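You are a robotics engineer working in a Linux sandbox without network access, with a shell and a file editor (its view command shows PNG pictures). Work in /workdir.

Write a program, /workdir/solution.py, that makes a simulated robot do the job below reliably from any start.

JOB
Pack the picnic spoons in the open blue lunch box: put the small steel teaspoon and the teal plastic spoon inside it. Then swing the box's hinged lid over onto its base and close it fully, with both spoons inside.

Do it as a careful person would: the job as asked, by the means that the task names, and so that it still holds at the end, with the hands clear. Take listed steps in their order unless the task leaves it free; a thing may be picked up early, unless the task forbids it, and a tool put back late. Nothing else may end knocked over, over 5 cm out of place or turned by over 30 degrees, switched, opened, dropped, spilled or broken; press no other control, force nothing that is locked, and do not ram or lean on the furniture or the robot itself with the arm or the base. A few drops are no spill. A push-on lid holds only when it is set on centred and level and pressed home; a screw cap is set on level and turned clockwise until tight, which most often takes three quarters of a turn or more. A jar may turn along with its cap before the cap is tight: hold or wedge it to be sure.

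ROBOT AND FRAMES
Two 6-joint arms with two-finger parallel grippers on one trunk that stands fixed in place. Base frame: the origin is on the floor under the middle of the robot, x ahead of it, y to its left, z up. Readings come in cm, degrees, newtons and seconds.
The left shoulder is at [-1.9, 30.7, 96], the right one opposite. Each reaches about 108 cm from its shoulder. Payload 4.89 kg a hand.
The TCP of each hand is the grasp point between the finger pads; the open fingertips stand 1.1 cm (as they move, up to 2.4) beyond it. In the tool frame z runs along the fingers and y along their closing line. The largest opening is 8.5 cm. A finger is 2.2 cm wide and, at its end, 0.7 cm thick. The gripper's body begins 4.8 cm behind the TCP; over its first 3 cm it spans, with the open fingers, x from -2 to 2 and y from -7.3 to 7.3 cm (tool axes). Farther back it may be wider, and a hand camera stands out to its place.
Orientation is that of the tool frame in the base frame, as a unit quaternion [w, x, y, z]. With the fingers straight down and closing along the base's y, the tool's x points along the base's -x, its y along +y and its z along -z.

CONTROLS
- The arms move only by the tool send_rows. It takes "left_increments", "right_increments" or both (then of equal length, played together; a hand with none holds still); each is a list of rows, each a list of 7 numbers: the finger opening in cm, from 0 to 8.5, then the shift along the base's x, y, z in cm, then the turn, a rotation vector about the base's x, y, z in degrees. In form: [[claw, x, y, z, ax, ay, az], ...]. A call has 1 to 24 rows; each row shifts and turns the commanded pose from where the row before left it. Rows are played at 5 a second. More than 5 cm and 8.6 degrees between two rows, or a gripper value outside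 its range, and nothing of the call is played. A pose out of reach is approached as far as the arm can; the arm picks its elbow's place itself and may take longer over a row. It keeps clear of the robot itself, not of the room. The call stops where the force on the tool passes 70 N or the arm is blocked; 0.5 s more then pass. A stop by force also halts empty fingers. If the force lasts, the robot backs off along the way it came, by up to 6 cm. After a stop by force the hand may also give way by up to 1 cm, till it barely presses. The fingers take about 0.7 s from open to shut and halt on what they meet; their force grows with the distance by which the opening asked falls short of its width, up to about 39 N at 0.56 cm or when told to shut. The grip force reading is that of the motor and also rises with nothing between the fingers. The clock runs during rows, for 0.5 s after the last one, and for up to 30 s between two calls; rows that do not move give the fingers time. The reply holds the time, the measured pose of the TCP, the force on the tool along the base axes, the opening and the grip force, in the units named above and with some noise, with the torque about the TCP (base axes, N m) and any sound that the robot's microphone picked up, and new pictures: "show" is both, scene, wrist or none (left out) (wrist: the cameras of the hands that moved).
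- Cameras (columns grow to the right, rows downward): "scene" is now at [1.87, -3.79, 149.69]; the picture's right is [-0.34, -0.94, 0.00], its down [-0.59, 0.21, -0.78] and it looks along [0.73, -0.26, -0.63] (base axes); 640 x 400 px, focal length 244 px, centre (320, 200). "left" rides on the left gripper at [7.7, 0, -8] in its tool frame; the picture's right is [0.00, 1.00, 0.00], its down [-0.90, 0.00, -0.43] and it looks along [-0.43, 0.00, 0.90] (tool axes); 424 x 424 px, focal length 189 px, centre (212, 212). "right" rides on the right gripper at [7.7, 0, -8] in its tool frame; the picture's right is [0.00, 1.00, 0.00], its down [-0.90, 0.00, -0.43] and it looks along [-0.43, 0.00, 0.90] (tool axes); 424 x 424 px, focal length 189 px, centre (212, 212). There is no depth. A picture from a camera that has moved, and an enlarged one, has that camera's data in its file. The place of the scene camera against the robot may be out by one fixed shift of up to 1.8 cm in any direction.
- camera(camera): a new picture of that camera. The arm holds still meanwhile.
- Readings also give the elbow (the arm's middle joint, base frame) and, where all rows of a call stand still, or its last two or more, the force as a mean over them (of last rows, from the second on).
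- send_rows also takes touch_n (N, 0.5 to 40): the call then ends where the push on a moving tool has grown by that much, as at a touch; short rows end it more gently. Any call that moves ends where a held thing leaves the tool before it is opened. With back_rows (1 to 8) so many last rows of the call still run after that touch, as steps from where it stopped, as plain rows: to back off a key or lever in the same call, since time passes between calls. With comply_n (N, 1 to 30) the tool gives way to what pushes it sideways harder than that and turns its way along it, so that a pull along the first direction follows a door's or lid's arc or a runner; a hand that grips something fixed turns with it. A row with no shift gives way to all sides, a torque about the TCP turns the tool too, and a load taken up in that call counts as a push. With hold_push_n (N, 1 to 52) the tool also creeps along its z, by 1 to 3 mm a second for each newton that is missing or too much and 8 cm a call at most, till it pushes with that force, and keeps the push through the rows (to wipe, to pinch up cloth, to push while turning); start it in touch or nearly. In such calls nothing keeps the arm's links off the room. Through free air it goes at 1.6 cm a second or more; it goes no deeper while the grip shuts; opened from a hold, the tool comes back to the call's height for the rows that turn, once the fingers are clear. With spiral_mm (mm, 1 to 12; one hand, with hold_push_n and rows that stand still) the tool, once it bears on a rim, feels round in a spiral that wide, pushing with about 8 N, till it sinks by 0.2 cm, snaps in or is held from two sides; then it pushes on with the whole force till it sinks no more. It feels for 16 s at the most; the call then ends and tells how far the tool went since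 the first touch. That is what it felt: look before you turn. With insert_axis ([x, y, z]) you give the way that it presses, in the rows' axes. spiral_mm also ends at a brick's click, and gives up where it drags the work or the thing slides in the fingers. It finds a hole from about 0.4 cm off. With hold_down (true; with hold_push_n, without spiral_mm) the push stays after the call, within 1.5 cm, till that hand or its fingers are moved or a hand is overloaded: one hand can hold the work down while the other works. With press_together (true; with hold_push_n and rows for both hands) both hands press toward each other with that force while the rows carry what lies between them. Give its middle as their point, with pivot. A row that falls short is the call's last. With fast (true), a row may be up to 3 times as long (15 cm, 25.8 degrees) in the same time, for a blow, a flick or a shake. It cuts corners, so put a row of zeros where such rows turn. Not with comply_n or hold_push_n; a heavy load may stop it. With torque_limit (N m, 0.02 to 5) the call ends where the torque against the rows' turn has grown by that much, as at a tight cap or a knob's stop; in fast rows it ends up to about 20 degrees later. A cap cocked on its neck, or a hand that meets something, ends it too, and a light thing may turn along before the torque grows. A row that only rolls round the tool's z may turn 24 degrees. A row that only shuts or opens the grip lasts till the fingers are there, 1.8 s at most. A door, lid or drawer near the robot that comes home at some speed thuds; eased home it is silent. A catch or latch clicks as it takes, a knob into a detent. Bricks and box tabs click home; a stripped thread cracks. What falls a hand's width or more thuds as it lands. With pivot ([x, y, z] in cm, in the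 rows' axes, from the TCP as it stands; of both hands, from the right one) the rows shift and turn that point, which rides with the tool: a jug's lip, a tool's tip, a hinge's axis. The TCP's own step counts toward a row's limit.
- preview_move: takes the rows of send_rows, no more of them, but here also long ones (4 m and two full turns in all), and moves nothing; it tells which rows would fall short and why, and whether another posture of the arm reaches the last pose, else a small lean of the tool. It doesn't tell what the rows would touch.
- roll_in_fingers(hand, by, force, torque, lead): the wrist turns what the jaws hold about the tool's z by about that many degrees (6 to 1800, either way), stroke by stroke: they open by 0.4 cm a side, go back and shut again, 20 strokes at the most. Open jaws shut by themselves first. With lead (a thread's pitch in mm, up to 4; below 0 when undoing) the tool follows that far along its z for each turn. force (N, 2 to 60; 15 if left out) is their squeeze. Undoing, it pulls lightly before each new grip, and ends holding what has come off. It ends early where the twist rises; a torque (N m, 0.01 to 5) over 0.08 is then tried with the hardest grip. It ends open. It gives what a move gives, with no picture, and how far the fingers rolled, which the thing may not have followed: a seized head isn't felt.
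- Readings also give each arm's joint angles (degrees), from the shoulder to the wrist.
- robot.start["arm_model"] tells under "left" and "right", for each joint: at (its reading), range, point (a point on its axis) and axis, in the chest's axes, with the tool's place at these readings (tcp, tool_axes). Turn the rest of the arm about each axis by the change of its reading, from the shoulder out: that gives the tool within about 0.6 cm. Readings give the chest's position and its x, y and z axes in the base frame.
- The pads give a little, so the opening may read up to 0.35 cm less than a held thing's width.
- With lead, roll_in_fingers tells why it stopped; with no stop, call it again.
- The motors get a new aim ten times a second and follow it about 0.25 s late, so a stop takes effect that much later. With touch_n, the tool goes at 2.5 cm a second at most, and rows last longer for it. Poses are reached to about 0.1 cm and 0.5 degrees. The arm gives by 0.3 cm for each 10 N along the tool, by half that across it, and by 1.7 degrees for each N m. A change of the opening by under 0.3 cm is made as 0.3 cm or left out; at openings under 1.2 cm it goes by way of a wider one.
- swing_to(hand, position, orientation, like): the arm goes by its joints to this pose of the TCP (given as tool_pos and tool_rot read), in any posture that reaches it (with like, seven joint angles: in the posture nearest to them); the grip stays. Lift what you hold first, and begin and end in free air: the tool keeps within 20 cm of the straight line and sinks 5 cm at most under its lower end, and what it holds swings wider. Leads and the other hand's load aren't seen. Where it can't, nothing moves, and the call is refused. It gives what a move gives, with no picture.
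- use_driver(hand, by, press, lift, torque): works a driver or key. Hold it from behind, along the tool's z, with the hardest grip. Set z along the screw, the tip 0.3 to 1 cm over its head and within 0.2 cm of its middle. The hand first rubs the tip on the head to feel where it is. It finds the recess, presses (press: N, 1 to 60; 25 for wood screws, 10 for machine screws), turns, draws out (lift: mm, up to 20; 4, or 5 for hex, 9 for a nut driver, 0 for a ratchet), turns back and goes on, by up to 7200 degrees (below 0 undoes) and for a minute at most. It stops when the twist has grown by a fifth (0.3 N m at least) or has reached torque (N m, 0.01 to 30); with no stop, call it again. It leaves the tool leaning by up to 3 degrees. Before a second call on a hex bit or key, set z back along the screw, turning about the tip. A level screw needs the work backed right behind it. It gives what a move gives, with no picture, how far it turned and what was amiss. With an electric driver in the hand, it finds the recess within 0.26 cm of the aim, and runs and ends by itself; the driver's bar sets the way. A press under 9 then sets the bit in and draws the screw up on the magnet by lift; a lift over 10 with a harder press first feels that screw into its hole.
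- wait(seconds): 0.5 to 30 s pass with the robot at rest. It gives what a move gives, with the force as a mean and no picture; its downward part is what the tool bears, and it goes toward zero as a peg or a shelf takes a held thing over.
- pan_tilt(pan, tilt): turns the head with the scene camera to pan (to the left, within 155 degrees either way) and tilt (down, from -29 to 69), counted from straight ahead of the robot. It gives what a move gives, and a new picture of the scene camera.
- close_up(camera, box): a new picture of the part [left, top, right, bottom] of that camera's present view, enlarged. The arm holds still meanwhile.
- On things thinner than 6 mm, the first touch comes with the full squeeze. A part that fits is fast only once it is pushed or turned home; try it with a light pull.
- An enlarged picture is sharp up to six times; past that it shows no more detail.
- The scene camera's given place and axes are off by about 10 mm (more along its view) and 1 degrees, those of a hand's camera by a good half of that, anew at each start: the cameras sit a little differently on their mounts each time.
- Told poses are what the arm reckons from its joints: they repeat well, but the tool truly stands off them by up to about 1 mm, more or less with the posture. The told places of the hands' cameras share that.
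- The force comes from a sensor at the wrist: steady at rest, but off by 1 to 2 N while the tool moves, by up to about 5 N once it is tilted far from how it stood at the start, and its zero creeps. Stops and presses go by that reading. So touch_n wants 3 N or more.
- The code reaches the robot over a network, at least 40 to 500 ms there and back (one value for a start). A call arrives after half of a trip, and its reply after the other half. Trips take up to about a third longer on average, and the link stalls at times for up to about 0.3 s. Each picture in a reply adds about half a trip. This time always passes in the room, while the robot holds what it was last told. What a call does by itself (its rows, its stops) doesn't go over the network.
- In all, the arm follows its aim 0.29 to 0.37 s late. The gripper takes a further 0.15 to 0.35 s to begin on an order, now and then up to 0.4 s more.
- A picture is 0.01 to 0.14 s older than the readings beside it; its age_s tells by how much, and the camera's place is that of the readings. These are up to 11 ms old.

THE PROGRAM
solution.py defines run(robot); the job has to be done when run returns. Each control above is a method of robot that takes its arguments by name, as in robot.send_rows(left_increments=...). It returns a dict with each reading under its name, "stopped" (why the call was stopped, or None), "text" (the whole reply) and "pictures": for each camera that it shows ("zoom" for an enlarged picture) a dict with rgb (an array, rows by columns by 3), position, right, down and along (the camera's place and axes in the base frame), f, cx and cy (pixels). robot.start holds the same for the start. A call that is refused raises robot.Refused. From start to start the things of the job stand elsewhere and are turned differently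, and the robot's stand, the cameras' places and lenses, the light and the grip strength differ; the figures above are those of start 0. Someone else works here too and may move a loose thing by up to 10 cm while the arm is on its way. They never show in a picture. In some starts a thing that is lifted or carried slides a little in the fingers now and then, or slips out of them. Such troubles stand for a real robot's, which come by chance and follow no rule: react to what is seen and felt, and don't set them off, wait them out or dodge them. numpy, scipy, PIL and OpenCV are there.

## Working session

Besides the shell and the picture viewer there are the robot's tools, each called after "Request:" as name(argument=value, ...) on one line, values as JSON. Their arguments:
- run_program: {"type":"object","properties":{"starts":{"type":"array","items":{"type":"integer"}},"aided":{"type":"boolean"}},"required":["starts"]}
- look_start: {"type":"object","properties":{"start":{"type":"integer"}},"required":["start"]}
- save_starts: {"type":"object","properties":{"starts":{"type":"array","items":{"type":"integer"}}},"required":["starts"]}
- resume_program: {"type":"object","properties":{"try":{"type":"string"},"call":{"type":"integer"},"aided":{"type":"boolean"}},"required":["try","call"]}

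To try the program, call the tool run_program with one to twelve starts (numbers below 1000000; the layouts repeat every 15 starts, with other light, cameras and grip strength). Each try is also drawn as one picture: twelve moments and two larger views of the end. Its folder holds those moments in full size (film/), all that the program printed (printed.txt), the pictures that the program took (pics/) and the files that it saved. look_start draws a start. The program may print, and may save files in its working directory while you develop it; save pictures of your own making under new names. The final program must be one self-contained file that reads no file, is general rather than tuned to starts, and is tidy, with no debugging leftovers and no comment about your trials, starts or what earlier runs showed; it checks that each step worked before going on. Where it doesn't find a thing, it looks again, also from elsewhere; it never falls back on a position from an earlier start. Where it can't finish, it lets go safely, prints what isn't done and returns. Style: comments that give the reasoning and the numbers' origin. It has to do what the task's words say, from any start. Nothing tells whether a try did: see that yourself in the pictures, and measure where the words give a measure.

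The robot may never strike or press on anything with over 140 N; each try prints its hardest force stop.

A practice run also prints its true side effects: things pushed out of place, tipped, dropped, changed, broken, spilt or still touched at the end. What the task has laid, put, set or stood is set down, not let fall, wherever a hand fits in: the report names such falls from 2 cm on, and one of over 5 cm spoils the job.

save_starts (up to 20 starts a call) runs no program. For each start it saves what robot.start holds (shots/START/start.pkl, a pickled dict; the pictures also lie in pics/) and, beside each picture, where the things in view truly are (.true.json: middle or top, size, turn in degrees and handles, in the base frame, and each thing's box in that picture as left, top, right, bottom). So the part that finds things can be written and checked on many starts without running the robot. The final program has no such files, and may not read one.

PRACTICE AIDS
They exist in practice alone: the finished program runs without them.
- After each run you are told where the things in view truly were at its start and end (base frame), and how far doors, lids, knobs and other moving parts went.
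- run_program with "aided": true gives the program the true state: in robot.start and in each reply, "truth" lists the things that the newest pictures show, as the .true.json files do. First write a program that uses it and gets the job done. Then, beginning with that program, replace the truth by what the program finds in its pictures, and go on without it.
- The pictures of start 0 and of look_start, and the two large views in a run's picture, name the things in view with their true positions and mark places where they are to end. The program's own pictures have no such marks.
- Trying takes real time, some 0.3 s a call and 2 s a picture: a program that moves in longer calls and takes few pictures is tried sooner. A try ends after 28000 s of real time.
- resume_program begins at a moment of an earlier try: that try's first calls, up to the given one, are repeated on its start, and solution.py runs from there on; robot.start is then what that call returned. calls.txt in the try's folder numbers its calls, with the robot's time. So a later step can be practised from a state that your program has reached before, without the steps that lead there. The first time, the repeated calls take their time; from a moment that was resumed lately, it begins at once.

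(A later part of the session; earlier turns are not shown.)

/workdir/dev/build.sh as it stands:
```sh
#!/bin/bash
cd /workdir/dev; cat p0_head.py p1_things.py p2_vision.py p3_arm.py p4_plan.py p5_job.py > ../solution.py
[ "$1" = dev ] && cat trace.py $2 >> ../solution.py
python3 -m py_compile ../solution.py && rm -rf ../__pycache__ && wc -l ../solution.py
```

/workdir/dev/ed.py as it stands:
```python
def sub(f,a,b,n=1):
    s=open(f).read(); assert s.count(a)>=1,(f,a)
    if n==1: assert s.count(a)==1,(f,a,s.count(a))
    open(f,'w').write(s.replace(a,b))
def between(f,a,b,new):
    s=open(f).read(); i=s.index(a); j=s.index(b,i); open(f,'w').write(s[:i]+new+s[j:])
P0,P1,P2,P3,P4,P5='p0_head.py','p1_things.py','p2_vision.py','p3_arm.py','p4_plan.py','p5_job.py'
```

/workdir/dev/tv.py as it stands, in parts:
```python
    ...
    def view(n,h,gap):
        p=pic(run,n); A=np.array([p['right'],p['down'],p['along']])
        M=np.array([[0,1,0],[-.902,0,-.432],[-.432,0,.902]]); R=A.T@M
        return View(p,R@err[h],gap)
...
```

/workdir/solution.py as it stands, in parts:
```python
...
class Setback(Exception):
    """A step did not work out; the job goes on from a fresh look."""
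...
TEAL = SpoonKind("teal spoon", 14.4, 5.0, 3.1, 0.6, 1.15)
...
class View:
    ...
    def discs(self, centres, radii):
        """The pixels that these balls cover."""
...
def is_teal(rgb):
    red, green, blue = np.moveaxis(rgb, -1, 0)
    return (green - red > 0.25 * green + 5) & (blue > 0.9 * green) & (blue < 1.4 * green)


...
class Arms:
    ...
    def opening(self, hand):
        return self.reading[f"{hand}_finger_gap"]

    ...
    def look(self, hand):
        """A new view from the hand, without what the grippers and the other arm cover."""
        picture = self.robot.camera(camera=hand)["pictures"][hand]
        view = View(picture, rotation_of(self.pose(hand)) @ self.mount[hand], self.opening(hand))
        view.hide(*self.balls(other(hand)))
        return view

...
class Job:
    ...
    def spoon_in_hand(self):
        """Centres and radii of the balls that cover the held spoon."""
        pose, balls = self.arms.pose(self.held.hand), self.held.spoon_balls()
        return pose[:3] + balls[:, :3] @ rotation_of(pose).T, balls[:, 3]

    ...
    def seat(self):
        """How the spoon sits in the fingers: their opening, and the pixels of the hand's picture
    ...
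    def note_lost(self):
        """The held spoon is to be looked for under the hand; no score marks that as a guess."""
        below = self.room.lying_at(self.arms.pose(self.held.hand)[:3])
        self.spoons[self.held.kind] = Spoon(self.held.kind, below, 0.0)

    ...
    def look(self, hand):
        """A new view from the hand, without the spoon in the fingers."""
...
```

```bash
cd /workdir/dev; cat p3_arm.py
```

```text
# ---------------------------------------------------------------- the arms

# A pose is [x, y, z, yaw, lean_x, lean_y]: the TCP, the roll of the downward tool about its own
# axis (0 with the camera toward the robot), and by how many degrees the fingers point along
# the base's x and y. Poses can be blended linearly without passing the last joint's stop.
FINGERS_DOWN = np.diag([-1.0, 1.0, -1.0])

# Lengths from robot.start["arm_model"].
SHOULDERS = {"left": np.array([6.0, 42.0, 96.0]), "right": np.array([6.0, -42.0, 96.0])}
WRIST_OFFSET = {"left": -13.4, "right": 13.4}   # of the wrist, to the left of the arm's plane
UPPER_ARM, FOREARM, WRIST_LINK, TOOL_LENGTH = 42.5, 39.2, 10.0, 24.2
FULL_REACH = 81.0       # shoulder to wrist with the elbow still bent by 15 degrees
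FULL_TWIST = 172.0      # the last joint stops at 175 degrees

CAMERA_AT = np.array([7.7, 0.0, -8.0])
CAMERA_AXES = np.array([[0.0, 1.0, 0.0], [-0.902, 0.0, -0.432], [-0.432, 0.0, 0.902]])


def swing(lean):
    """Rotation that tips the downward direction by the lean [x, y]."""
    vectors = np.stack([lean[:, 1], -lean[:, 0], np.zeros(len(lean))], 1)
    return Rotation.from_rotvec(vectors, degrees=True).as_matrix()


def rotation_of(poses):
    flat = np.reshape(poses, (-1, 6))
    rotations = swing(flat[:, 4:]) @ turn("z", flat[:, 3:4]) @ FINGERS_DOWN
    return rotations.reshape(*np.shape(poses)[:-1], 3, 3)


def arm_plane(hand, wrists):
    """Compass direction of the upright plane in which the arm bends to get its wrist there."""
    out = (wrists - SHOULDERS[hand])[..., :2]
    share = np.clip(WRIST_OFFSET[hand] / np.linalg.norm(out, axis=-1), -1, 1)
    return angle_of(out) - np.degrees(np.arcsin(share))


def pose_of(hand, points, rotations):
    """Poses for TCP points and tool rotations, with the yaw that the last joint can have."""
    shape = np.shape(points)[:-1]
    points, rotations = np.reshape(points, (-1, 3)), np.reshape(rotations, (-1, 3, 3))
    axis = rotations[:, :, 2]
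    tilt = np.arccos(np.clip(-axis[:, 2], -1, 1))
    lean = np.degrees(axis[:, :2] / np.sinc(tilt / np.pi)[:, None])
    yaw = angle_of(-(swing(lean).transpose(0, 2, 1) @ rotations)[:, :, 0])
    plane = arm_plane(hand, points - TOOL_LENGTH * axis)
    return np.column_stack([points, plane + wrap(yaw - plane), lean]).reshape(*shape, 6)


def shifted(poses, offsets):
    return poses + np.concatenate([offsets, np.zeros_like(offsets)], -1)


def hand_balls(gap):
    """The gripper as balls [x, y, z, radius] in tool axes: four for the pads, then links, body
    and camera. They follow the stated sizes and the gripper's outline in the pictures."""
    half = gap / 2
    side = [(half + 0.3, 1.5, 1.0), (half + 0.6, 0.0, 1.1), (half + 0.8, -2.3, 1.8),
            (half + 2.4, -3.8, 1.9), (half / 4 + 4.3, -6.2, 2.2), (4.0, -8.7, 2.5)]
    return np.array([(0, sign * y, z, radius) for y, z, radius in side for sign in (1, -1)]
                    + [(0, 0, z, 4.2) for z in (-8, -12, -16, -20)]
                    + [(8.2, 0, -9.5, 3.0), (5, 0, -12.5, 2.0)])


def lowest_tip(rotations, gap):
    """How far the lowest corner of the fingertips lies below the TCP."""
    up_x, up_y, up_z = np.abs(np.moveaxis(rotations[..., 2, :], -1, 0))
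    return 1.1 * up_x + (gap / 2 + 0.7) * up_y + fingertip(gap) * up_z


def arm_at(hand, poses, balls):
    """The arm at these poses, elbow up: the slack in its joints, and the centres and radii of
    balls that cover it (those given in tool axes, then the wrist joints and the forearm).
    The slack is weighed like a clearance: 0.25 cm of reach or 2.5 degrees count as 1 cm."""
    rotations = rotation_of(poses)
    axis = rotations[..., 2]
    wrist = poses[..., :3] - TOOL_LENGTH * axis
    plane = np.radians(arm_plane(hand, wrist))
    left = np.stack([-np.sin(plane), np.cos(plane), np.zeros_like(plane)], -1)
    link = unit(np.cross(axis, left))
    knuckle = wrist - WRIST_LINK * link
    forearm_end = knuckle - WRIST_OFFSET[hand] * left
    span = forearm_end - SHOULDERS[hand]
    length = np.linalg.norm(span, axis=-1, keepdims=True)
    ahead = (length ** 2 + UPPER_ARM ** 2 - FOREARM ** 2) / (2 * length)
    elbow = (SHOULDERS[hand] + ahead * span / length
             + np.sqrt(np.maximum(UPPER_ARM ** 2 - ahead ** 2, 0)) * np.cross(span / length, left))
    twist = np.degrees(np.arccos(np.clip(-(link * rotations[..., 0]).sum(-1), -1, 1)))
    slack = np.minimum(4 * (FULL_REACH - length[..., 0]), 0.4 * (FULL_TWIST - twist))
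    slack = np.where(np.abs(poses[..., 3] - np.degrees(plane)) < 180, slack, -9.0)
    joints = [wrist, (wrist + knuckle) / 2, knuckle, (knuckle + forearm_end) / 2, forearm_end]
    forearm = [forearm_end + share * (elbow - forearm_end) for share in np.arange(1, 7) / 6]
    tool = poses[..., None, :3] + balls[:, :3] @ np.swapaxes(rotations, -1, -2)
    centres = np.concatenate([tool, np.stack(joints + forearm, -2)], -2)
    return slack, centres, np.concatenate([balls[:, 3], [5.5] * 5, [4.5] * 6])


class Arms:
    """The robot's controls in terms of poses, and its hand cameras put right."""

    def __init__(self, robot):
        self.robot = robot
        self.reading = robot.start
        self.gap = {hand: float(np.clip(robot.start[f"{hand}_finger_gap"], 0, 8.5))
                    for hand in HANDS}
        self.mount = {hand: np.zeros(3) for hand in HANDS}
        self.clicks = 0

    def pose(self, hand):
        w, x, y, z = self.reading[f"{hand}_tool_rot"]
        return pose_of(hand, np.array(self.reading[f"{hand}_tool_pos"], float),
                       Rotation.from_quat([x, y, z, w]).as_matrix())

    def opening(self, hand):
        return self.reading[f"{hand}_finger_gap"]

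    def lift_force(self, hand):
        return self.reading[f"{hand}_force"][2]

    def send(self, hand, steps, **options):
        """Play steps [x, y, z, ax, ay, az]. False if something stopped them."""
        rows = [[float(self.gap[hand]), *map(float, step)] for step in steps]
        for first in range(0, len(rows), 24):
            self.reading = self.robot.send_rows(**{f"{hand}_increments": rows[first:first + 24]},
                                                **options)
            self.clicks += "click" in str(self.reading.get("heard", ""))
            if self.reading["stopped"]:
                return False
        return True

    def follow(self, hand, waypoints, step=4.0, **options):
        """Go through the poses in rows of at most step cm, and 7.5 degrees as the limit is 8.6."""
        poses = [self.pose(hand)]
        for goal in waypoints:
            change = goal - poses[-1]
            rows = max(np.linalg.norm(change[:3]) / step,
                       (abs(change[3]) + np.linalg.norm(change[4:])) / 7.5, 1)
            poses.extend(np.linspace(poses[-1], goal, int(np.ceil(rows)) + 1)[1:])
        poses = np.array(poses)
        rotations = Rotation.from_matrix(rotation_of(poses))
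        turns = (rotations[1:] * rotations[:-1].inv()).as_rotvec(degrees=True)
        return self.send(hand, np.hstack([np.diff(poses[:, :3], axis=0), turns]), **options)

    def rise(self, hand, distance, step=2.0, **options):
        """Move straight up, or down for a distance below 0."""
        rows = max(int(np.ceil(abs(distance) / step)), 1)
        return self.send(hand, [[0, 0, distance / rows, 0, 0, 0]] * rows, **options)

    def feel_down(self, hand, distance):
        """Sink slowly until something is touched. True if it was. 4 N is clear of the sensor's
        noise on the move."""
        return not self.rise(hand, -distance, step=0.3, touch_n=4.0)

    def grip(self, hand, gap):
        if abs(gap - self.gap[hand]) > 0.05:
            self.gap[hand] = gap
            self.send(hand, np.zeros((1, 6)))

    def calibrate(self, hand):
        self.grip(hand, 8.5)
        pose = self.pose(hand)
        picture = self.robot.camera(camera=hand)["pictures"][hand]
        self.mount[hand] = mount_error(picture, pose[:3], rotation_of(pose), 8.5)

    def look(self, hand):
        """A new view from the hand, without what the grippers and the other arm cover."""
        picture = self.robot.camera(camera=hand)["pictures"][hand]
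        view = View(picture, rotation_of(self.pose(hand)) @ self.mount[hand], self.opening(hand))
        view.hide(*self.balls(other(hand)))
        return view

    def balls(self, hand):
        return arm_at(hand, self.pose(hand), hand_balls(self.opening(hand)))[1:]


def other(hand):
    return HANDS[1 - HANDS.index(hand)]
```

```bash
cd /workdir/dev; cat p4_plan.py
```

```text
# ---------------------------------------------------------------- planning

PICK_GAP = 3.2      # a centimetre to spare on either side of a handle
RELEASE_GAP = 2.2   # frees the widest handle, yet stays off the wall and the other spoon
HELD_GAP = 0.8
BEST_HOLD = -1.5    # this far behind its middle a spoon's handle is flat, and it nearly balances
# Degrees by which a spoon may hang from the fingers: in a sound grip, and once it may have slid.
FIRM_HANG, LOOSE_HANG = 7.0, 35.0
LANE = 2.0          # the spoons lie this far to either side of the box's middle
APPROACH = 10.0     # the hand comes down on a spoon from this height
SKIM_HEIGHT = 2.5   # a spoon carried this high passes over the other, yet can hardly bounce
CLEAR_HEIGHT = RIM_HEIGHT + 3.0                     # a rise by this much gets out of the box
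HOVER_HEIGHT = RIM_HEIGHT - FLOOR_HEIGHT + 0.7      # over the box's floor: just above its rim
STRIDE_WEIGHTS = [1, 1, 1, 0.15, 0.4, 0.4]          # cm that the hand moves per cm or degree

# Where an idle hand waits, out of the other's way and with its camera on the work.
PARKED = {"left": np.array([45.0, 32.0, 126.0, -35.0, 30.0, -20.0]),
          "right": np.array([45.0, -42.0, 126.0, 30.0, 32.0, 18.0])}
PARKED_BALLS = {hand: arm_at(hand, PARKED[hand], hand_balls(PICK_GAP))[1:] for hand in HANDS}


@dataclass
class Grasp:
    """How a hand holds a spoon: at this distance from its middle, with the camera on the side of
    the bowl (flip 180) or the handle (0), and the tool leaning along the spoon by pitch."""
    hand: str
    kind: SpoonKind
    at: float
    flip: float
    pitch: float
    hang: float = FIRM_HANG

    def style(self):
        return self.hand, self.kind, self.flip

    def pose(self, spoon, roll, gap):
        """The pads astride the handle and the fingertips on the ground; roll leans the tool about
        the spoon's length. They reach twice as far past a leaning spoon, whose height is less
        sure."""
        own = turn("z", self.flip) @ turn("x", roll) @ turn("y", self.pitch) @ FINGERS_DOWN
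        rotation = spoon.axes() @ own
        deeper = (lowest_tip(own, gap) - SPOON_MID_HEIGHT * (2 if spoon.on_rim else 1)) / own[2, 2]
        return pose_of(self.hand, spoon.along(self.at) + deeper * rotation[:, 2], rotation)

    def spoon_balls(self):
        """The spoon as balls in tool axes, its middle first. It can tip in the grip, and would then
        drag the light box along by its rim; so its ends also count where they would hang, with 5
        degrees more for each cm that it is held off its balance."""
        spoon = Spoon(self.kind, np.zeros(3), 0.0)
        pose = self.pose(spoon, 0.0, HELD_GAP)
        along = np.array([0.0, -6.4, -3.2, 3.0, 5.6, -6.4, 5.6])
        points = spoon.along(along)
        hang = np.radians(self.hang + 5 * abs(self.at - BEST_HOLD))
        points[5:, 2] -= np.abs(along[5:] - self.at) * np.sin(hang)
        local = (points - pose[:3]) @ rotation_of(pose)
        return np.column_stack([local, [0.7, 0.7, 0.7, 1.3, 1.5, 0.7, 1.5]])

    def balls(self):
        return np.vstack([hand_balls(HELD_GAP), self.spoon_balls()])


@dataclass
class Move:
    """One way to take a spoon to a place in the box or on the counter. The rolls are the tool's
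    leans about the spoon's length at either end, and way has the poses from the lift on."""
    cost: float
    grasp: Grasp
    pick_roll: float
    place: Spoon
    place_roll: float
    way: np.ndarray = None


def cost_of(move):
    return move.cost if move else np.inf


def crowding(free):
    """What it costs, in degrees of lean, to come this near to something. The box's place is known
    to 0.6 cm. Nearer than that the hand may graze it, though its balls are a little too fat: that
    is a last resort."""
    return np.where(free > -0.3, 10 * (2.5 - free).clip(0) + 60 * (free < 0.6), np.inf)


def backed_off(pose, height):
    """The pose lifted 2 cm, clear of what lies there, then drawn back along the tool until it
    is this much higher."""
    axis = rotation_of(pose)[:, 2]
    return shifted(pose, 2.0 * UP + (height - 2.0) * axis / axis[2])


def stride(start, end):
    """Length of a move."""
    return np.linalg.norm((end - start) * STRIDE_WEIGHTS, axis=-1)


def lean_turned(poses, sign):
    """The poses with their lean turned by their yaw: -1 takes it into the axes of the turning
    hand, +1 back into those of the base."""
    lean = (poses[..., 4:5] + 1j * poses[..., 5:]) * np.exp(1j * sign * np.radians(poses[..., 3:4]))
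    return np.concatenate([poses[..., :4], lean.real, lean.imag], -1)


def divided(path, cuts):
    """The path with so many more poses spread over each of its legs."""
    return np.vstack([path[0], *(np.linspace(a, b, 2 + int(count))[1:]
                                 for a, b, count in zip(path, path[1:], cuts))])


def scattered_way(ends, cost, spread):
    """A path between two poses: the straight line if that costs little more than its length, else
    by way of the best one or two of many poses around it and above its ends."""
    best, path = cost(*ends), ends
    if best < 1.1 * stride(*ends) + 1:
        return path
    random, count = np.random.default_rng(0), 500
    # Shift and turn get on independently, so that either may come first.
    shares = random.uniform(-0.3, 1.3, (count, 2)).clip(0, 1).repeat(3, 1)
    vias = (ends[0] + shares * (ends[1] - ends[0])
            + random.random((count, 1)) * spread * random.normal(size=(count, 6)))
    vias[:, 2] = vias[:, 2].clip(ends[:, 2].min())
    vias[:6] = [shifted(end, height * UP) for end in ends for height in (5, 12, 20)]
    out, back = cost(ends[0], vias), cost(vias, ends[1])
    if (out + back).min() < best:
        best, path = (out + back).min(), [ends[0], vias[(out + back).argmin()], ends[1]]
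    # Pairs are tried in the order of what they cost at the least.
    bound = out[:, None] + stride(vias[:, None], vias) + back
    for batch, pairs in enumerate(np.argsort(bound, axis=None).reshape(-1, 250)[:60]):
        a, b = np.unravel_index(pairs, bound.shape)
        if bound[a[0], b[0]] >= best or (batch > 3 and np.isfinite(best)):
            break
        total = out[a] + cost(vias[a], vias[b]) + back[b]
        if total.min() < best:
            pair = total.argmin()
            best, path = total[pair], [ends[0], vias[a[pair]], vias[b[pair]], ends[1]]


def eased_way(path, cost):
    """The path cut into about eight legs, whose joints then slide down the slope of its cost."""
    lengths = stride(path[:-1], path[1:]) + 0.1
    path = divided(path, 7 * lengths / lengths.sum())
    # A joint affects its two legs only, so every other one can be nudged at the same time.
    joints, nudges = np.arange(1, len(path) - 1), np.zeros((2, 7, *path.shape))
    nudges[joints % 2, :6, joints] = 0.02 * np.eye(6) / STRIDE_WEIGHTS

    def moved(x):
        return path + np.pad(x.reshape(-1, 6) / STRIDE_WEIGHTS, ((1, 1), (0, 0)))

    def cost_and_slope(x):
        paths = moved(x) + nudges
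        legs = cost(paths[..., :-1, :], paths[..., 1:, :])
        both = (legs[..., :-1] + legs[..., 1:])[joints % 2, :, joints - 1]
        return legs[0, 6].sum(), (both[:, :6] - both[:, 6:]).ravel() / 0.02

    return moved(optimize.minimize(cost_and_slope, np.zeros(6 * len(joints)), jac=True,
                                   method="L-BFGS-B", options={"maxfun": 200, "ftol": 5e-5}).x)


class Planner:
    """Chooses poses and paths that the arm reaches and that keep it clear of the room."""

    def __init__(self, room, spoons):
        self.room = room
        self.spoons = spoons        # those known to lie about, by kind
        self.tried = Counter()      # grasps that failed and slides, so that the next go differs

    def clearance(self, hand, poses, balls):
        """The arm's least distance from its limits, the room and the parked arm."""
        slack, centres, radii = arm_at(hand, poses, balls)
        free = np.minimum(slack, (self.room.distance(centres) - radii).min(-1))
        # Only the pads and a held spoon may come down to the counter.
        centres, radii = centres[..., radii > 1.6, :], radii[radii > 1.6]
        free = np.minimum(free, (centres[..., 2] - radii).min(-1) - self.room.height)
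        # The robot itself holds an arm back that comes within about 2 cm of the other.
        parked, sizes = PARKED_BALLS[other(hand)]
        apart = spatial.distance.cdist(centres.reshape(-1, 3), parked) - sizes
        return np.minimum(free, (apart.min(1).reshape(centres.shape[:-1]) - radii).min(-1) - 2)

    def cheapest_roll(self, grasp, spoon, roll_costs, gap, approach):
        """The best lean about the spoon for coming down on it, after its cost."""
        rolls = list(roll_costs)
        poses = [grasp.pose(spoon, roll, gap) for roll in rolls]
        ways = np.array([np.linspace(pose, approach(pose), 4) for pose in poses])
        free = self.clearance(grasp.hand, ways, hand_balls(gap)).min(1)
        cost = list(roll_costs.values()) + crowding(free)
        return cost.min(), rolls[cost.argmin()]

    def placing(self, grasp, place):
        """Cost and roll for setting the spoon down there. A roll costs little here, as it only
        tips the narrow spoon about its length."""
        return self.cheapest_roll(grasp, place, {roll: abs(roll) / 2 for roll in range(-28, 29, 4)},
                                  RELEASE_GAP, lambda pose: shifted(pose, CLEAR_HEIGHT * UP))

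    def lanes(self, kind):
        """The spoon's place in the box, either way round."""
        box = self.room.box
        lane = self.room.lying_at(box.place([LANE if kind is TEAL else -LANE, 0, 0]))
        return [Spoon(kind, lane, box.yaw + side) for side in (90, -90)]

    def hemmed_in(self, spoon, at):
        """Whether the fingers, 2.2 cm wide, would meet the other spoon at this grasp."""
        sweep = spoon.along(at) + np.outer(np.linspace(-0.5, 0.5, 5) * PICK_GAP, spoon.axes()[:, 1])
        along = np.linspace(-7, 7, 29)
        gaps = [spatial.distance.cdist(sweep, lying.along(along)) - kind.width(along) / 2
                for kind, lying in self.spoons.items() if kind is not spoon.kind and lying.score]
        return bool(np.any(np.array(gaps) < 1.2))

    def picks(self, spoon, hands=HANDS):
        """All ways to pinch the spoon's handle as (cost, grasp, roll), the best first. Upright is
        best: pitched pads meet the thin handle with a corner only, and a roll, which lifts one
        pad, is worse. A leaning spoon has air under it, so there the roll may be thrice as much."""
        roll_costs = {roll * (3 if spoon.on_rim else 1): 3 * abs(roll) for roll in range(-8, 9, 4)}
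        found = []
        # Next to the other spoon, or the rim that it leans on, the fingers have to go elsewhere.
        cramped = spoon.on_rim or self.hemmed_in(spoon, BEST_HOLD)
        distances = {at: 5 * abs(at - BEST_HOLD) + 60 * self.hemmed_in(spoon, at)
                     for at in (BEST_HOLD, 0, -3) + (-4.5, -5.8, -6.8, 1.5) * cramped}
        for hand, at, flip, pitch in product(hands, distances, (0, 180), range(-40, 41, 10)):
            grasp = Grasp(hand, spoon.kind, at, flip, pitch)
            cost, roll = self.cheapest_roll(grasp, spoon, roll_costs, PICK_GAP,
                                            lambda pose: backed_off(pose, APPROACH))
            cost += abs(pitch) * (1 + abs(pitch) / 40 + abs(roll) / 8)
            cost += distances[at] + 5 * (not flip) + 10 * self.tried[spoon.kind, at]
            if np.isfinite(cost):
                found.append((cost + 8 * self.tried[grasp.style()], grasp, roll))
        return sorted(found, key=lambda pick: pick[0])

    def pick_cost(self, spoon):
        return min((pick[0] for pick in self.picks(spoon)), default=np.inf)

    def moves(self, spoon, picks, places):
        """The best Move for each style of grasp and each place, the cheapest first; among equals
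        that with less turning. No way to the place makes up for over 30 degrees more of lean."""
        best = {}
        for (cost, grasp, roll), (index, place) in product(picks, enumerate(places)):
            known = best.get((grasp.style(), index))
            if cost < min([cost_of(known), *(move.cost + 30 for move in best.values())]):
                more, place_roll = self.placing(grasp, place)
                cost += more + 0.02 * abs(wrap(place.yaw - spoon.yaw))
                if cost < cost_of(known):
                    best[grasp.style(), index] = Move(cost, grasp, roll, place, place_roll)
        return sorted(best.values(), key=cost_of)

    def into_box(self, spoon, hands=HANDS):
        return self.moves(spoon, self.picks(spoon, hands), self.lanes(spoon.kind))

    def relay(self, spoon, spots, spare):
        """For a spoon that no one grasp gets into the box well: the best Move to one of the spots
        on the counter from which the hand on the box's side does, at the cost of both; or None.
        spare tells how much bare counter there is around points; the fingers want 3.5 cm."""
        def reach(hand, point):
            return np.linalg.norm(point - SHOULDERS[hand])

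        # Neighbouring spots take turns with the yaws, which halves the work.
        places = [Spoon(spoon.kind, spot, yaw, 1.0)
                  for index, spot in enumerate(spots[spare(spots) > 3.5])
                  for yaw in range(30 * (index % 2), 360, 60)]
        places = [place for place in places if spare(place.spine()).min() > 3.5]
        taker = min(HANDS, key=lambda hand: reach(hand, self.room.box.origin))
        picks, found, tried = self.picks(spoon)[:4], [], 0
        for place in sorted(places, key=lambda place: max(reach(h, place.middle) for h in HANDS)):
            firsts = self.moves(spoon, picks, [place])
            seconds = firsts and self.into_box(place, [taker])
            if seconds:
                near_edge = 3 * max(10 - self.room.depth(place.middle), 0)
                found.append((firsts[0].cost + seconds[0].cost + near_edge, firsts, seconds))
            tried += bool(firsts)
            if tried > (40 if found else 150):
                break
        best = None
        for _, firsts, seconds in sorted(found, key=lambda option: option[0])[:3]:
            move = self.safest(spoon, firsts)
            if move:
                move.cost += cost_of(self.safest(move.place, seconds))
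                best = min(best, move, key=cost_of)
        return best

    def lifted(self, grasp, pose):
        """The pose that the held spoon is lifted to. On that way it is brought in from the
        counter's edge, or drawn out from under the box's overhanging rim."""
        shifts = np.array([size * heading(angle) for size in (0, 1.5, 3, 5)
                           for angle in range(0, 360, 30)])
        ends = shifted(pose, shifts + SKIM_HEIGHT * UP)
        free = self.clearance(grasp.hand, np.linspace(pose, ends, 4)[1:], grasp.balls())
        cost = (np.linalg.norm(shifts, axis=1) + 2 * (6 - self.room.depth(ends[:, :3])).clip(0)
                + [4, 4, 8] @ (1 - free).clip(0))
        return ends[cost.argmin()]

    def hovering(self, grasp, place, roll):
        """The pose from which the held spoon is lowered to its place."""
        height = HOVER_HEIGHT if self.room.at_box(place) else SKIM_HEIGHT
        return shifted(grasp.pose(place, roll, HELD_GAP), height * UP)

    def safest(self, spoon, moves):
        """That of the moves which is best once its way is counted in, or None. 6 cm of harmless
        way weigh as much as a degree of lean; even the easiest way into the box then adds 27."""
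        best = None
        for move in moves:
            if move.cost + 27 > cost_of(best):
                break
            grasp = move.grasp
            pose = grasp.pose(spoon, move.pick_roll, HELD_GAP)
            start = shifted(pose, CLEAR_HEIGHT * UP) if spoon.on_rim else self.lifted(grasp, pose)
            goal = self.hovering(grasp, move.place, move.place_roll)
            cost, way = self.route(grasp.hand, start, goal, grasp.balls(), grasp)
            best = min(best, replace(move, cost=move.cost + cost / 6, way=way), key=cost_of)
        return best

    def slide(self, spoon, spare):
        """For a spoon that is hard to pinch where it lies: a hand, where along the spoon it
        presses with shut fingers, its pose there, and the shift to a better place; or None."""
        shifts, here = [], self.pick_cost(spoon)
        for distance, angle in product((5, 8, 12), range(0, 360, 30)):
            shift = distance * heading(self.room.box.yaw + angle)
            sweep = np.linspace(spoon.spine(), spoon.spine() + shift, 7)
            free = self.room.distance(sweep).min(1)
            if (free.min() > min(free[0], 0.7) - 0.3 and spare(sweep[-1]).min() > 3
                    and spare(sweep[4]).min() > 1):
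                cost = self.pick_cost(replace(spoon, middle=spoon.middle + shift)) + distance
                shifts += [(cost, shift)] if cost < here - 10 else []

        leans = [(0, 0)] + [size * heading(angle)[:2] for size in (10, 20, 30, 40)
                            for angle in range(0, 360, 30)]
        turns = np.array([[0, 0, 0, yaw, *lean] for lean in leans for yaw in range(0, 360, 45)])
        rotations, best = rotation_of(turns), (np.inf, None)
        # A leaning fingertip bears with its lower edge.
        bearing = np.insert(-(6 * rotations[:, 2, :2]).clip(-1, 1) * [0.8, 0.5], 2, fingertip(0), 1)
        # The flat handle is best. The bowl may lie upside down, and a fingertip slips off a dome.
        for hand, (at, doubt) in product(HANDS, ((-3, 0), (-5, 2), (-1, 2), (1, 8), (4.5, 40))):
            doubt += 15 * self.tried[spoon.kind, at]
            poses = pose_of(hand, spoon.along(at) - np.einsum("nij,nj->ni", rotations, bearing),
                            rotations)
            raised = shifted(poses, APPROACH * rotations[..., 2] / rotations[:, 2:, 2])
            free = self.clearance(hand, np.linspace(poses, raised, 4), hand_balls(0)).min(0)
            poses, free = poses[free > 0], free[free > 0]
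            for cost, shift in sorted(shifts, key=lambda option: option[0])[:6 * bool(len(poses))]:
                way = np.linspace(poses, poses + [*shift, 0, 0, 0], 4)
                least = np.minimum(free, self.clearance(hand, way, hand_balls(0)).min(0))
                costs = cost + doubt + np.linalg.norm(poses[:, 4:], axis=1) + crowding(least)
                if costs.min() < best[0]:
                    best = costs.min(), (hand, at, poses[costs.argmin()], shift)
        return best[1]

    def hazard(self, grasp, poses):
        """The chance that the held spoon comes to a bad end if it slips out at these poses. It
        bounces about half as far as it falls, and may so go over the counter's edge, lodge on the
        box or drop into it. To brush the other spoon or the dishes counts as a bad end, too."""
        room, balls = self.room, grasp.spoon_balls()[:5]
        points = poses[..., None, :3] + balls[:, :3] @ np.swapaxes(rotation_of(poses), -1, -2)
        depths, heights = room.depth(points), points[..., 2] - room.height - SPOON_MID_HEIGHT
        fall = heights[..., 0].clip(0)
        bounce = 0.7 + 0.5 * fall
        over_edge = np.exp(-depths[..., 0].clip(0) / bounce) + 0.2 * (-depths[..., 0]).clip(0)
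        at_box = 0.05 * fall * np.exp(-past_rim(room.box.local(points[..., 0, :])).clip(0) / bounce)
        too_low = ((SKIM_HEIGHT - heights).clip(0) ** 2).sum(-1)
        in_dishes = np.minimum(depths - DISHES_FRONT, DISHES_HEIGHT - heights).max(-1)
        return over_edge + at_box + too_low + (1 + in_dishes / 4).clip(0) ** 2

    def route(self, hand, start, goal, balls, grasp=None):
        """Cost and poses of a way from start to goal. A move costs its length, and more where it
        comes within 3 cm of something or puts the spoon in the grasp at hazard. With a spoon, the
        lean turns along with the hand, which keeps it level."""
        loaded = grasp is not None
        least = min(0.8, self.clearance(hand, np.array([start, goal]), balls).min() - 0.3)

        def cost(a, b, samples=16, soft=False):
            poses = lean_turned(np.linspace(a, b, samples, axis=-2), loaded)
            free = self.clearance(hand, poses, balls)
            extra = 0.5 * (3 - free).clip(0) ** 3 + (loaded and 40 * self.hazard(grasp, poses))
            too_near = (100 * ((least + 0.3 - free).clip(0) ** 2).sum(-1) if soft
                        else np.where(free.min(-1) > least, 0, np.inf))
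            return stride(a, b) * (1 + extra.mean(-1)) + too_near

        ends = lean_turned(np.array([start, goal]), -loaded)
        paths = [scattered_way(ends, cost, [16, 16, 14, 25, 3 if loaded else 12, 12])]
        if loaded:
            paths.append(eased_way(paths[0], lambda a, b: cost(a, b, 5, soft=True)))
        costs = [cost(path[:-1], path[1:]).sum() for path in paths]
        path = paths[np.argmin(costs)]
        return min(costs), lean_turned(divided(path, np.abs(np.diff(path[:, 3])) / 21), loaded)

    def viewpoint(self, hand, points, ranges, near, balls, gap, see_through_box=False):
        """A pose from which the hand's camera looks down on the points, close to the pose near,
        with its cost. Points that are hidden or outside the picture cost most."""
        middle = points.mean(0)
        outward = heading(angle_of(middle - SHOULDERS[hand]))[:2]
        leftward = np.array([-outward[1], outward[0]])
        leans = [near[4:]] + [ahead * outward + aside * leftward
                              for ahead in (0, 12, 24, 36) for aside in (0, -15, 15, -30, 30)]
        poses = np.array([[0, 0, 0, near[3] + yaw, *lean] for lean in leans
                          for yaw in range(-180, 180, 30) for _ in ranges], float)
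        rotations = rotation_of(poses)
        # The free part of the picture is centred 21 degrees above the camera's axis.
        sight = rotations @ unit(np.array([0, -0.38, 1]) @ CAMERA_AXES)
        cameras = middle - sight * np.resize(ranges, len(poses))[:, None]
        poses = pose_of(hand, cameras - rotations @ CAMERA_AT, rotations)
        local = (points - cameras[:, None]) @ rotations @ CAMERA_AXES.T
        across, down = np.moveaxis(local[..., :2] / local[..., 2:], -1, 0)
        seen = past_gripper(across, down, gap) & (np.maximum(abs(across), -down) < 1.05)
        if not see_through_box:
            rays = (points[:, None] + np.arange(0.5, 22, 0.6)[:, None]
                    * unit(cameras[:, None] - points)[:, :, None])
            seen &= (self.room.box.distance(rays) > 0.15).all(-1)
        cost = (150 * (1 - seen.mean(1)) + 0.3 * np.degrees(np.arccos(-sight[:, 2]))
                + 0.5 * np.linalg.norm((poses - near) * [1, 1, 1, 0.3, 0.5, 0.5], axis=1))
        cost[self.clearance(hand, poses, balls) < 3] = np.inf
        return cost.min(), poses[cost.argmin()]

    def finger_options(self, place, yaws):
        """(cost, hand, rotation) for shut fingers working at this place, leaning only outward."""
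        for hand, lean, aside, yaw in product(HANDS, range(0, 41, 8), (0, -40, 40), yaws):
            if lean or not aside:
                toward = heading(angle_of(place - SHOULDERS[hand]) + aside)[:2]
                yield lean + 0.1 * abs(aside), hand, rotation_of([0, 0, 0, yaw, *(lean * toward)])

    def lid_swing(self):
        """Hand and poses that bring a shut finger down behind the lid and swing it over.

        The box weighs so little that only a push along the lid's arc turns the lid and leaves
        the box standing. So a point on the side of the pads, 2 cm above their end, follows the
        circle of the lid's top corner: from 9 degrees behind it to well past the 70 degrees
        at which the lid's own weight takes over."""
        box, best = self.room.box, (np.inf, None, None)
        angles = np.linspace(box.lid + 9, 52, 11)
        forward = heading(box.yaw)
        for (cost, hand, rotation), aside in product(
                self.finger_options(box.origin, box.yaw + np.arange(0, 360, 90)),
                (0, -3, 3, -6, 6)):
            cost += 2 * abs(aside) + 6 * abs(rotation[:, 1] @ forward)
            if cost >= best[0]:
                continue
            axis = rotation[:, 2]
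            to_tcp = -0.4 * axis - 1.1 * unit(forward - (forward @ axis) * axis)
            corners = [replace(box, lid=angle).on_lid([LID_CORNER, aside, LID_THICK])
                       for angle in angles]
            points = np.array([corners[0] - 4.5 * axis, *corners]) + to_tcp
            poses = pose_of(hand, points, np.tile(rotation, (len(points), 1, 1)))
            # The pads are meant to touch; the rest must clear the lid wherever it then is.
            free = min(Planner(replace(self.room, box=replace(box, lid=min(angle, box.lid))), {})
                       .clearance(hand, pose, hand_balls(0)[6:])
                       for pose, angle in zip(poses, [box.lid, *angles]))
            cost += 12 * max(2.5 - free, 0) + 10 * max(-axis @ forward, 0)
            if free > 0.3 and cost < best[0]:
                best = cost, hand, poses
        if best[1] is None:
            raise CannotFinish("no hand can get behind the lid")
        return best[1:]

    def lid_press(self, nears):
        """Hand and two poses: above the shut lid, and with the shut fingertips on it just behind
        its catch."""
        box = replace(self.room.box, lid=0.0)
        spot, best = box.on_lid([LID_CORNER - 1.6, 0, LID_THICK]), (np.inf, None, None)
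        for cost, hand, rotation in self.finger_options(spot, box.yaw + np.arange(0, 360, 90)):
            tcp = spot - fingertip(0) * rotation[:, 2]
            tcp[2] = spot[2] + lowest_tip(rotation, 0)
            pose = pose_of(hand, tcp, rotation)
            free = self.clearance(hand, shifted(np.tile(pose, (3, 1)), np.outer([-1.5, 2, 6], UP)),
                                  hand_balls(0)[6:]).min()
            cost += 12 * max(2.5 - free, 0) + 0.05 * np.linalg.norm(pose - nears[hand])
            if free > 0.3 and cost < best[0]:
                best = cost, hand, [shifted(pose, 6 * UP), pose]
        if best[1] is None:
            raise CannotFinish("no hand reaches the catch")
        return best[1:]
```

```bash
cd /workdir/dev; cat > e.py <<'EOF'
from ed import *
between(P5,"    def seat(self):","    def note_lost(self):",'''    def seat(self):
        """How the spoon sits in the fingers: their opening, and the pixels of the hand's picture
        that have its colour. Steel has none of its own, but it tends to roll rather than tip, and
        that shows in the opening."""
        hand = self.held.hand
        view, (centres, radii) = self.arms.look(hand), self.spoon_in_hand()
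        near = view.discs(centres, radii + 1.0) & view.open & (self.held.kind is TEAL)
        return self.arms.opening(hand), ndimage.binary_fill_holes(is_teal(view.rgb) & near)

    def check_seat(self, gap, outline):
        """A spoon that has slid in the fingers may hang low enough to catch the box's rim.

        A handle that rolls onto its edge lets the fingers close by 0.4 cm. A spoon that tips by
        12 degrees changes three tenths of its pixels, the changing light a tenth at most. After
        four fresh grasps a fifth would hardly be better."""
        gap_now, outline_now = self.seat()
        change = (outline ^ outline_now).sum() / max((outline | outline_now).sum(), 1)
        if (abs(gap_now - gap) > 0.25 or change > 0.16) and self.regrasps < 4:
            self.regrasps += 1
            raise Setback(f"the {self.held.kind.name} has slid in the fingers")

''')
EOF
python e.py; ./build.sh; awk 'length>100' ../solution.py; python -m pyflakes ../solution.py 2>&1 | head; grep -n -i -E "trial|start [0-9]|earlier run|debug|trace|truth" ../solution.py; grep -n "open(" ../solution.py; tail -5 ../solution.py; mkdir -p bak5; cp p?_*.py bak5/; cp ../solution.py bak5/solution_v2.py
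```

```text
1847 ../solution.py
python3.13: No module named pyflakes
            print(f"Stopped: {trouble}.")
    undone = [f"the {kind.name} is not in the box" for kind in job.unpacked()]
    undone += [] if job.shut else ["the lid is not shut"]
    print("Not done: " + "; ".join(undone) + "." if undone
          else "Done: both spoons are in the lunch box and its lid is latched.")
```

Request:
run_program(starts=[135,136,137,138,139,140,141,142])

```text
start 135: the program ran to its end; ended at 177 s after 81 calls; force stops 0; side effects: none; picture: runs/034_start135/film.png
truly, at the start (base frame, cm): teaspoon middle [73.6, -5.1, 91.7], turned -99.0 degrees; lunch box top [69.8, -27.3, 91.4], turned 123.0 degrees; teal plastic spoon middle [58.9, 21.0, 91.7], turned -127.0 degrees; lunch box lid middle [60.4, -33.3, 102.0], turned to 105.0 degrees (shut 0.0, open 105.0); lid middle [82.7, -44.5, 112.0], turned -177.0 degrees; lunch box middle [69.8, -27.3, 93.1], turned 123.0 degrees
truly, at the end (base frame, cm): lunch box lid middle [70.0, -27.2, 97.7], turned to -0.0 degrees (shut 0.0, open 105.0); lid middle [82.7, -44.5, 112.0], turned -177.0 degrees; lunch box middle [69.7, -27.4, 93.1], turned 123.0 degrees
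truly, parts that move: lunch box lid turns from 0 (shut) to 105 (open) degrees: 105 at the start, -0 to 105 on the way, -0 at the end; left dish cupboard cupboard door turns from 0 (shut) to 94 (open) degrees: 0 at the start, 0 to 0 on the way, 0 at the end; top dish cupboard drawer slides from 0 (shut) to 475 (open) mm: 0 at the start, 0 to 0 on the way, 0 at the end; second dish cupboard drawer slides from 0 (shut) to 475 (open) mm: 0 at the start, 0 to 0 on the way, 0 at the end
Done: both spoons are in the lunch box and its lid is latched.

start 136: the program ran to its end; ended at 174 s after 79 calls; force stops 0; side effects: none; picture: runs/034_start136/film.png
truly, at the start (base frame, cm): teaspoon middle [69.4, 21.5, 91.7], turned -175.0 degrees; lunch box top [65.9, -5.2, 91.4], turned -176.0 degrees; teal plastic spoon middle [72.2, 30.4, 91.7], turned -179.0 degrees; lunch box lid middle [66.7, -16.4, 102.0], turned to 105.0 degrees (shut 0.0, open 105.0); lunch box middle [65.9, -5.2, 93.1], turned -176.0 degrees
truly, at the end (base frame, cm): teal plastic spoon middle [65.7, -3.0, 92.1], turned -176.0 degrees; lunch box lid middle [65.8, -4.9, 97.7], turned to -0.0 degrees (shut 0.0, open 105.0)
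truly, parts that move: lunch box lid turns from 0 (shut) to 105 (open) degrees: 105 at the start, -0 to 105 on the way, -0 at the end; top dish cupboard drawer slides from 0 (shut) to 475 (open) mm: 0 at the start, 0 to 0 on the way, 0 at the end; second dish cupboard drawer slides from 0 (shut) to 475 (open) mm: 0 at the start, 0 to 0 on the way, 0 at the end; left dish cupboard cupboard door turns from 0 (shut) to 94 (open) degrees: 0 at the start, 0 to 0 on the way, 0 at the end
Done: both spoons are in the lunch box and its lid is latched.

start 137: the program ran to its end; ended at 261 s after 100 calls; force stops 0; side effects: none; picture: runs/034_start137/film.png
truly, at the start (base frame, cm): teaspoon middle [58.4, 6.5, 91.7], turned -42.0 degrees; lunch box top [80.9, -24.5, 91.4], turned -23.0 degrees; teal plastic spoon middle [64.2, 28.6, 91.7], turned -168.0 degrees; lunch box lid middle [85.3, -14.2, 102.0], turned to 105.0 degrees (shut 0.0, open 105.0); lid middle [81.0, -41.4, 112.0], turned -178.0 degrees; water bottle middle [81.0, -41.4, 101.6], turned -178.0 degrees; lunch box middle [80.9, -24.5, 93.1], turned -23.0 degrees
truly, at the end (base frame, cm): lunch box lid middle [80.8, -24.7, 97.7], turned to -0.0 degrees (shut 0.0, open 105.0); lid middle [81.0, -41.4, 112.0], turned -178.0 degrees; water bottle middle [81.0, -41.4, 101.6], turned -178.0 degrees
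truly, parts that move: lunch box lid turns from 0 (shut) to 105 (open) degrees: 105 at the start, -0 to 105 on the way, -0 at the end; top dish cupboard drawer slides from 0 (shut) to 475 (open) mm: 0 at the start, 0 to 0 on the way, 0 at the end; left dish cupboard cupboard door turns from 0 (shut) to 94 (open) degrees: 0 at the start, 0 to 0 on the way, 0 at the end; second dish cupboard drawer slides from 0 (shut) to 475 (open) mm: 0 at the start, 0 to 0 on the way, 0 at the end
Done: both spoons are in the lunch box and its lid is latched.

start 138: the program ran to its end; ended at 245 s after 100 calls; force stops 0; side effects: none; picture: runs/034_start138/film.png
truly, at the start (base frame, cm): teaspoon middle [72.7, 8.2, 91.7], turned 64.0 degrees; lunch box top [77.1, -19.0, 91.4], turned 103.0 degrees; teal plastic spoon middle [81.9, 23.0, 91.7], turned -140.0 degrees; lunch box lid middle [66.2, -21.5, 102.0], turned to 105.0 degrees (shut 0.0, open 105.0)
truly, at the end (base frame, cm): lunch box lid middle [77.3, -19.0, 97.7], turned to -0.0 degrees (shut 0.0, open 105.0)
truly, parts that move: lunch box lid turns from 0 (shut) to 105 (open) degrees: 105 at the start, -0 to 105 on the way, -0 at the end; top dish cupboard drawer slides from 0 (shut) to 475 (open) mm: 0 at the start, 0 to 0 on the way, 0 at the end; left dish cupboard cupboard door turns from 0 (shut) to 94 (open) degrees: 0 at the start, 0 to 0 on the way, 0 at the end; second dish cupboard drawer slides from 0 (shut) to 475 (open) mm: 0 at the start, 0 to 0 on the way, 0 at the end
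Done: both spoons are in the lunch box and its lid is latched.

start 139: the program ran to its end; ended at 20 s after 18 calls; force stops 0; side effects: none; picture: runs/034_start139/film.png
truly, at the start (base frame, cm): teaspoon middle [91.9, 4.1, 91.7], turned -105.0 degrees; lunch box top [92.3, -13.3, 91.4], turned -11.0 degrees; teal plastic spoon middle [87.1, 21.3, 91.6], turned -6.0 degrees; lunch box lid middle [94.4, -2.3, 102.0], turned to 105.0 degrees (shut 0.0, open 105.0)
truly, at the end (base frame, cm): teaspoon middle [91.9, 4.1, 91.7], turned -105.0 degrees; lunch box top [92.3, -13.3, 91.4], turned -11.0 degrees; teal plastic spoon middle [87.1, 21.3, 91.6], turned -6.0 degrees; lunch box lid middle [94.4, -2.3, 102.0], turned to 105.0 degrees (shut 0.0, open 105.0)
truly, parts that move: lunch box lid turns from 0 (shut) to 105 (open) degrees: 105 at the start, 105 to 105 on the way, 105 at the end
Stopped: the open lunch box was not found on the counter.
Not done: the steel teaspoon is not in the box; the teal spoon is not in the box; the lid is not shut.

start 140: the program ran to its end; ended at 244 s after 103 calls; force stops 0; side effects: none; picture: runs/034_start140/film.png
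truly, at the start (base frame, cm): teaspoon middle [78.4, 6.6, 91.7], turned -37.0 degrees; lunch box top [89.5, -17.3, 91.4], turned -35.0 degrees; teal plastic spoon middle [69.0, 22.3, 91.7], turned 165.0 degrees; lunch box lid middle [96.0, -8.2, 102.0], turned to 105.0 degrees (shut 0.0, open 105.0)
truly, at the end (base frame, cm): lunch box lid middle [89.4, -17.5, 97.7], turned to -0.0 degrees (shut 0.0, open 105.0)
truly, parts that move: lunch box lid turns from 0 (shut) to 105 (open) degrees: 105 at the start, 0 to 105 on the way, -0 at the end; top dish cupboard drawer slides from 0 (shut) to 475 (open) mm: 0 at the start, 0 to 0 on the way, 0 at the end; second dish cupboard drawer slides from 0 (shut) to 475 (open) mm: 0 at the start, 0 to 0 on the way, 0 at the end; left dish cupboard cupboard door turns from 0 (shut) to 94 (open) degrees: 0 at the start, 0 to 0 on the way, 0 at the end
Done: both spoons are in the lunch box and its lid is latched.

start 141: the program ran to its end; ended at 247 s after 114 calls; force stops 0; side effects: none; picture: runs/034_start141/film.png
truly, at the start (base frame, cm): teaspoon middle [59.4, 10.7, 91.7], turned -20.0 degrees; lunch box top [74.3, -16.2, 91.4], turned 165.0 degrees; teal plastic spoon middle [74.1, 13.6, 91.7], turned -62.0 degrees; lunch box lid middle [71.5, -27.0, 102.0], turned to 105.0 degrees (shut 0.0, open 105.0)
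truly, at the end (base frame, cm): lunch box lid middle [74.3, -15.9, 97.7], turned to -0.0 degrees (shut 0.0, open 105.0); lid middle [81.8, -44.0, 112.0], turned -177.0 degrees
truly, parts that move: lunch box lid turns from 0 (shut) to 105 (open) degrees: 105 at the start, -0 to 105 on the way, -0 at the end; top dish cupboard drawer slides from 0 (shut) to 475 (open) mm: 0 at the start, 0 to 0 on the way, 0 at the end; second dish cupboard drawer slides from 0 (shut) to 475 (open) mm: 0 at the start, 0 to 0 on the way, 0 at the end; left dish cupboard cupboard door turns from 0 (shut) to 94 (open) degrees: 0 at the start, 0 to 0 on the way, 0 at the end
Trying again: the steel teaspoon slipped out of the fingers.
Trying again: the teal spoon slipped out of the fingers.
Done: both spoons are in the lunch box and its lid is latched.

start 142: the program ran to its end; ended at 174 s after 83 calls; force stops 0; side effects: none; picture: runs/034_start142/film.png
truly, at the start (base frame, cm): teaspoon middle [81.8, 1.3, 91.7], turned 166.0 degrees; teal plastic spoon middle [72.5, 22.3, 91.7], turned 107.0 degrees; lunch box lid middle [61.3, -14.0, 102.0], turned to 105.0 degrees (shut 0.0, open 105.0); lunch box middle [71.3, -19.0, 93.1], turned 64.0 degrees
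truly, at the end (base frame, cm): lunch box lid middle [71.5, -19.1, 97.7], turned to -0.0 degrees (shut 0.0, open 105.0)
truly, parts that move: lunch box lid turns from 0 (shut) to 105 (open) degrees: 105 at the start, -0 to 105 on the way, -0 at the end; top dish cupboard drawer slides from 0 (shut) to 475 (open) mm: 0 at the start, 0 to 0 on the way, 0 at the end; left dish cupboard cupboard door turns from 0 (shut) to 94 (open) degrees: 0 at the start, 0 to 0 on the way, 0 at the end; second dish cupboard drawer slides from 0 (shut) to 475 (open) mm: 0 at the start, 0 to 0 on the way, 0 at the end
Done: both spoons are in the lunch box and its lid is latched.
```

```bash
cd /workdir/dev; ls ../runs/034_start139 ../runs/034_start139/pics; cat ../runs/034_start139/calls.txt | cut -c1-150; cat allpics.py; cat t12.py; cat mont.py
```

```text
../runs/034_start139:
calls.txt
film
film.png
pics
printed.txt
solution.py

../runs/034_start139/pics:
000_left.json
000_left.png
000_right.json
000_right.png
000_scene.json
000_scene.png
002_left.json
002_left.png
006_right.json
006_right.png
011_left.json
011_left.png
012_right.json
012_right.png
016_left.json
016_left.png
017_right.json
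017_right.png
020_left.json
020_left.png
021_right.json
021_right.png
1 2.7 s send_rows
2 2.9 s camera
3 5.2 s send_rows
4 7.7 s send_rows
5 7.9 s camera
6 10.2 s send_rows
7 11.2 s send_rows
8 12.2 s send_rows
9 12.4 s camera
10 12.6 s camera
11 14.5 s send_rows
12 15.7 s send_rows
13 15.8 s camera
14 16.1 s camera
15 18.2 s send_rows
16 19.8 s send_rows
17 19.9 s camera
18 20.2 s camera
import sys,glob,numpy as np,cv2
from PIL import Image
d=sys.argv[1]; a=int(sys.argv[2]); b=int(sys.argv[3]); S=int(sys.argv[4]) if len(sys.argv)>4 else 265
tiles=[]
for f in sorted(glob.glob('/workdir/runs/%s/pics/*.png'%d)):
    n=int(f.split('/')[-1][:3])
    if not a<=n<=b: continue
    im=cv2.resize(np.array(Image.open(f).convert('RGB')),(S,S),interpolation=cv2.INTER_AREA)
    cv2.putText(im,f.split('/')[-1][:-4],(5,16),0,.55,(255,255,0),2)
    tiles.append(im)
k=1600//S
while len(tiles)%k: tiles.append(np.zeros_like(tiles[0]))
Image.fromarray(np.vstack([np.hstack(tiles[i:i+k]) for i in range(0,len(tiles),k)])).save('/workdir/dev/all.png')
# evaluate the spoon detector on logged views
from ds import *
from multiprocessing import Pool
np.set_printoptions(precision=1,suppress=True)
def room_of(r):
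    e=r['edge']; return S.Room(np.array(e[:3]),np.array(e[3:6]),91.0,true_box(r))
def visible(v,box,sp):
    pts=sp.along(np.linspace(-6.5,6.5,7)); rays=pts[:,None]+np.arange(0.8,24,0.4)[:,None]*S.unit(v.position-pts)[:,None]
    return (v.sees(pts)&(box.distance(rays)>0).all(1)).mean()
def tspoon(r,kind):
    t=r['truth'].get('teaspoon' if kind is S.STEEL else 'teal plastic spoon')
    if t is None: return None
    sp=S.Spoon(kind,np.array(t[:3]),t[3]); return sp
def pick(pattern,every=1):
    D=[];seen=set()
    for r in load(pattern):
        sp=tspoon(r,S.STEEL)
        if r['held'] or r['edge'] is None or sp is None or true_box(r) is None or true_box(r).lid<90 or r['tcp'][0]<47: continue
        key=(r['run'],r['hand'],*np.round(r['tcp']/5),*np.round(sp.middle/2))
        if key not in seen: seen.add(key); D.append(r)
    return D[::every]
def ev(i):
    r=D[i]; v=view(r); room=room_of(r); sp=tspoon(r,KIND); out=[]
    if sp is None: return out
    dist=np.linalg.norm(sp.middle-v.position); vis=visible(v,room.box,sp)
    if vis>0.8 and dist<55:
        f=S.find_spoon(v,KIND,sp.middle,3,room)
        cat='lean' if sp.middle[2]>92.9 else 'in' if room.box.over_floor(sp.middle) else 'by' if room.box.distance(sp.spine()+[0,0,8]).min()<4 else 'out'
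        out.append((cat,round(f.score,2),r['run'][4:],r['n'],round(dist),f.middle-sp.middle,round(S.wrap(f.yaw-sp.yaw)),round(f.tilt)))
    if FALSE:
        c=v.at_height(v.centre-[0,70],91.7)
        f=S.find_spoon(v,KIND,c,20,room,not_at=list(sp.along([-6,0,6])))
        out.append(('F',round(f.score,2),r['run'][4:],r['n'],round(np.linalg.norm(f.middle-v.position)),f.middle[:2],room.box.local(f.middle)[:2],round(f.tilt)))
    return out
if __name__=='__main__':
    D=[r for p in sys.argv[1].split(',') for r in pick(p,int(sys.argv[2]))]; FALSE='F' in sys.argv; KIND=S.TEAL if 'teal' in sys.argv else S.STEEL
    S.cv2.setNumThreads(1); print(len(D))
    with Pool(2) as p: R=[x for o in p.map(ev,range(len(D))) for x in o]
    for cat in ('out','in','by','lean','F'):
        X=sorted((x for x in R if x[0]==cat),key=lambda x:x[1]*(-1 if cat=='F' else 1))
        if X: print(cat,len(X),'median',np.median([x[1] for x in X]),'wrongly tilted',sum(x[-1]!=0 for x in X) if cat not in('lean','F') else '')
        for x in X[:(8 if cat in('lean','F','by') else 4)]: print('  ',*x[1:])
import sys,glob,json,numpy as np,cv2,re
from PIL import Image
tiles=[]
for d in sorted(sum([glob.glob('/workdir/runs/%s_*'%r) for r in sys.argv[1:]],[])):
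    fs=sorted(glob.glob(d+'/pics/*.png'))
    f=fs[-6]
    im=np.array(Image.open(f).convert('RGB'))
    im=cv2.resize(im[20:340,52:372],(400,400),interpolation=cv2.INTER_CUBIC)
    cv2.putText(im,d.split('_start')[1]+' '+f.split('/')[-1],(5,20),0,.6,(255,255,0),2)
    tiles.append(im)
while len(tiles)%4: tiles.append(np.zeros_like(tiles[0]))
Image.fromarray(np.vstack([np.hstack(tiles[i:i+4]) for i in range(0,len(tiles),4)])).save('/workdir/dev/mont_%s.png'%sys.argv[1])
```

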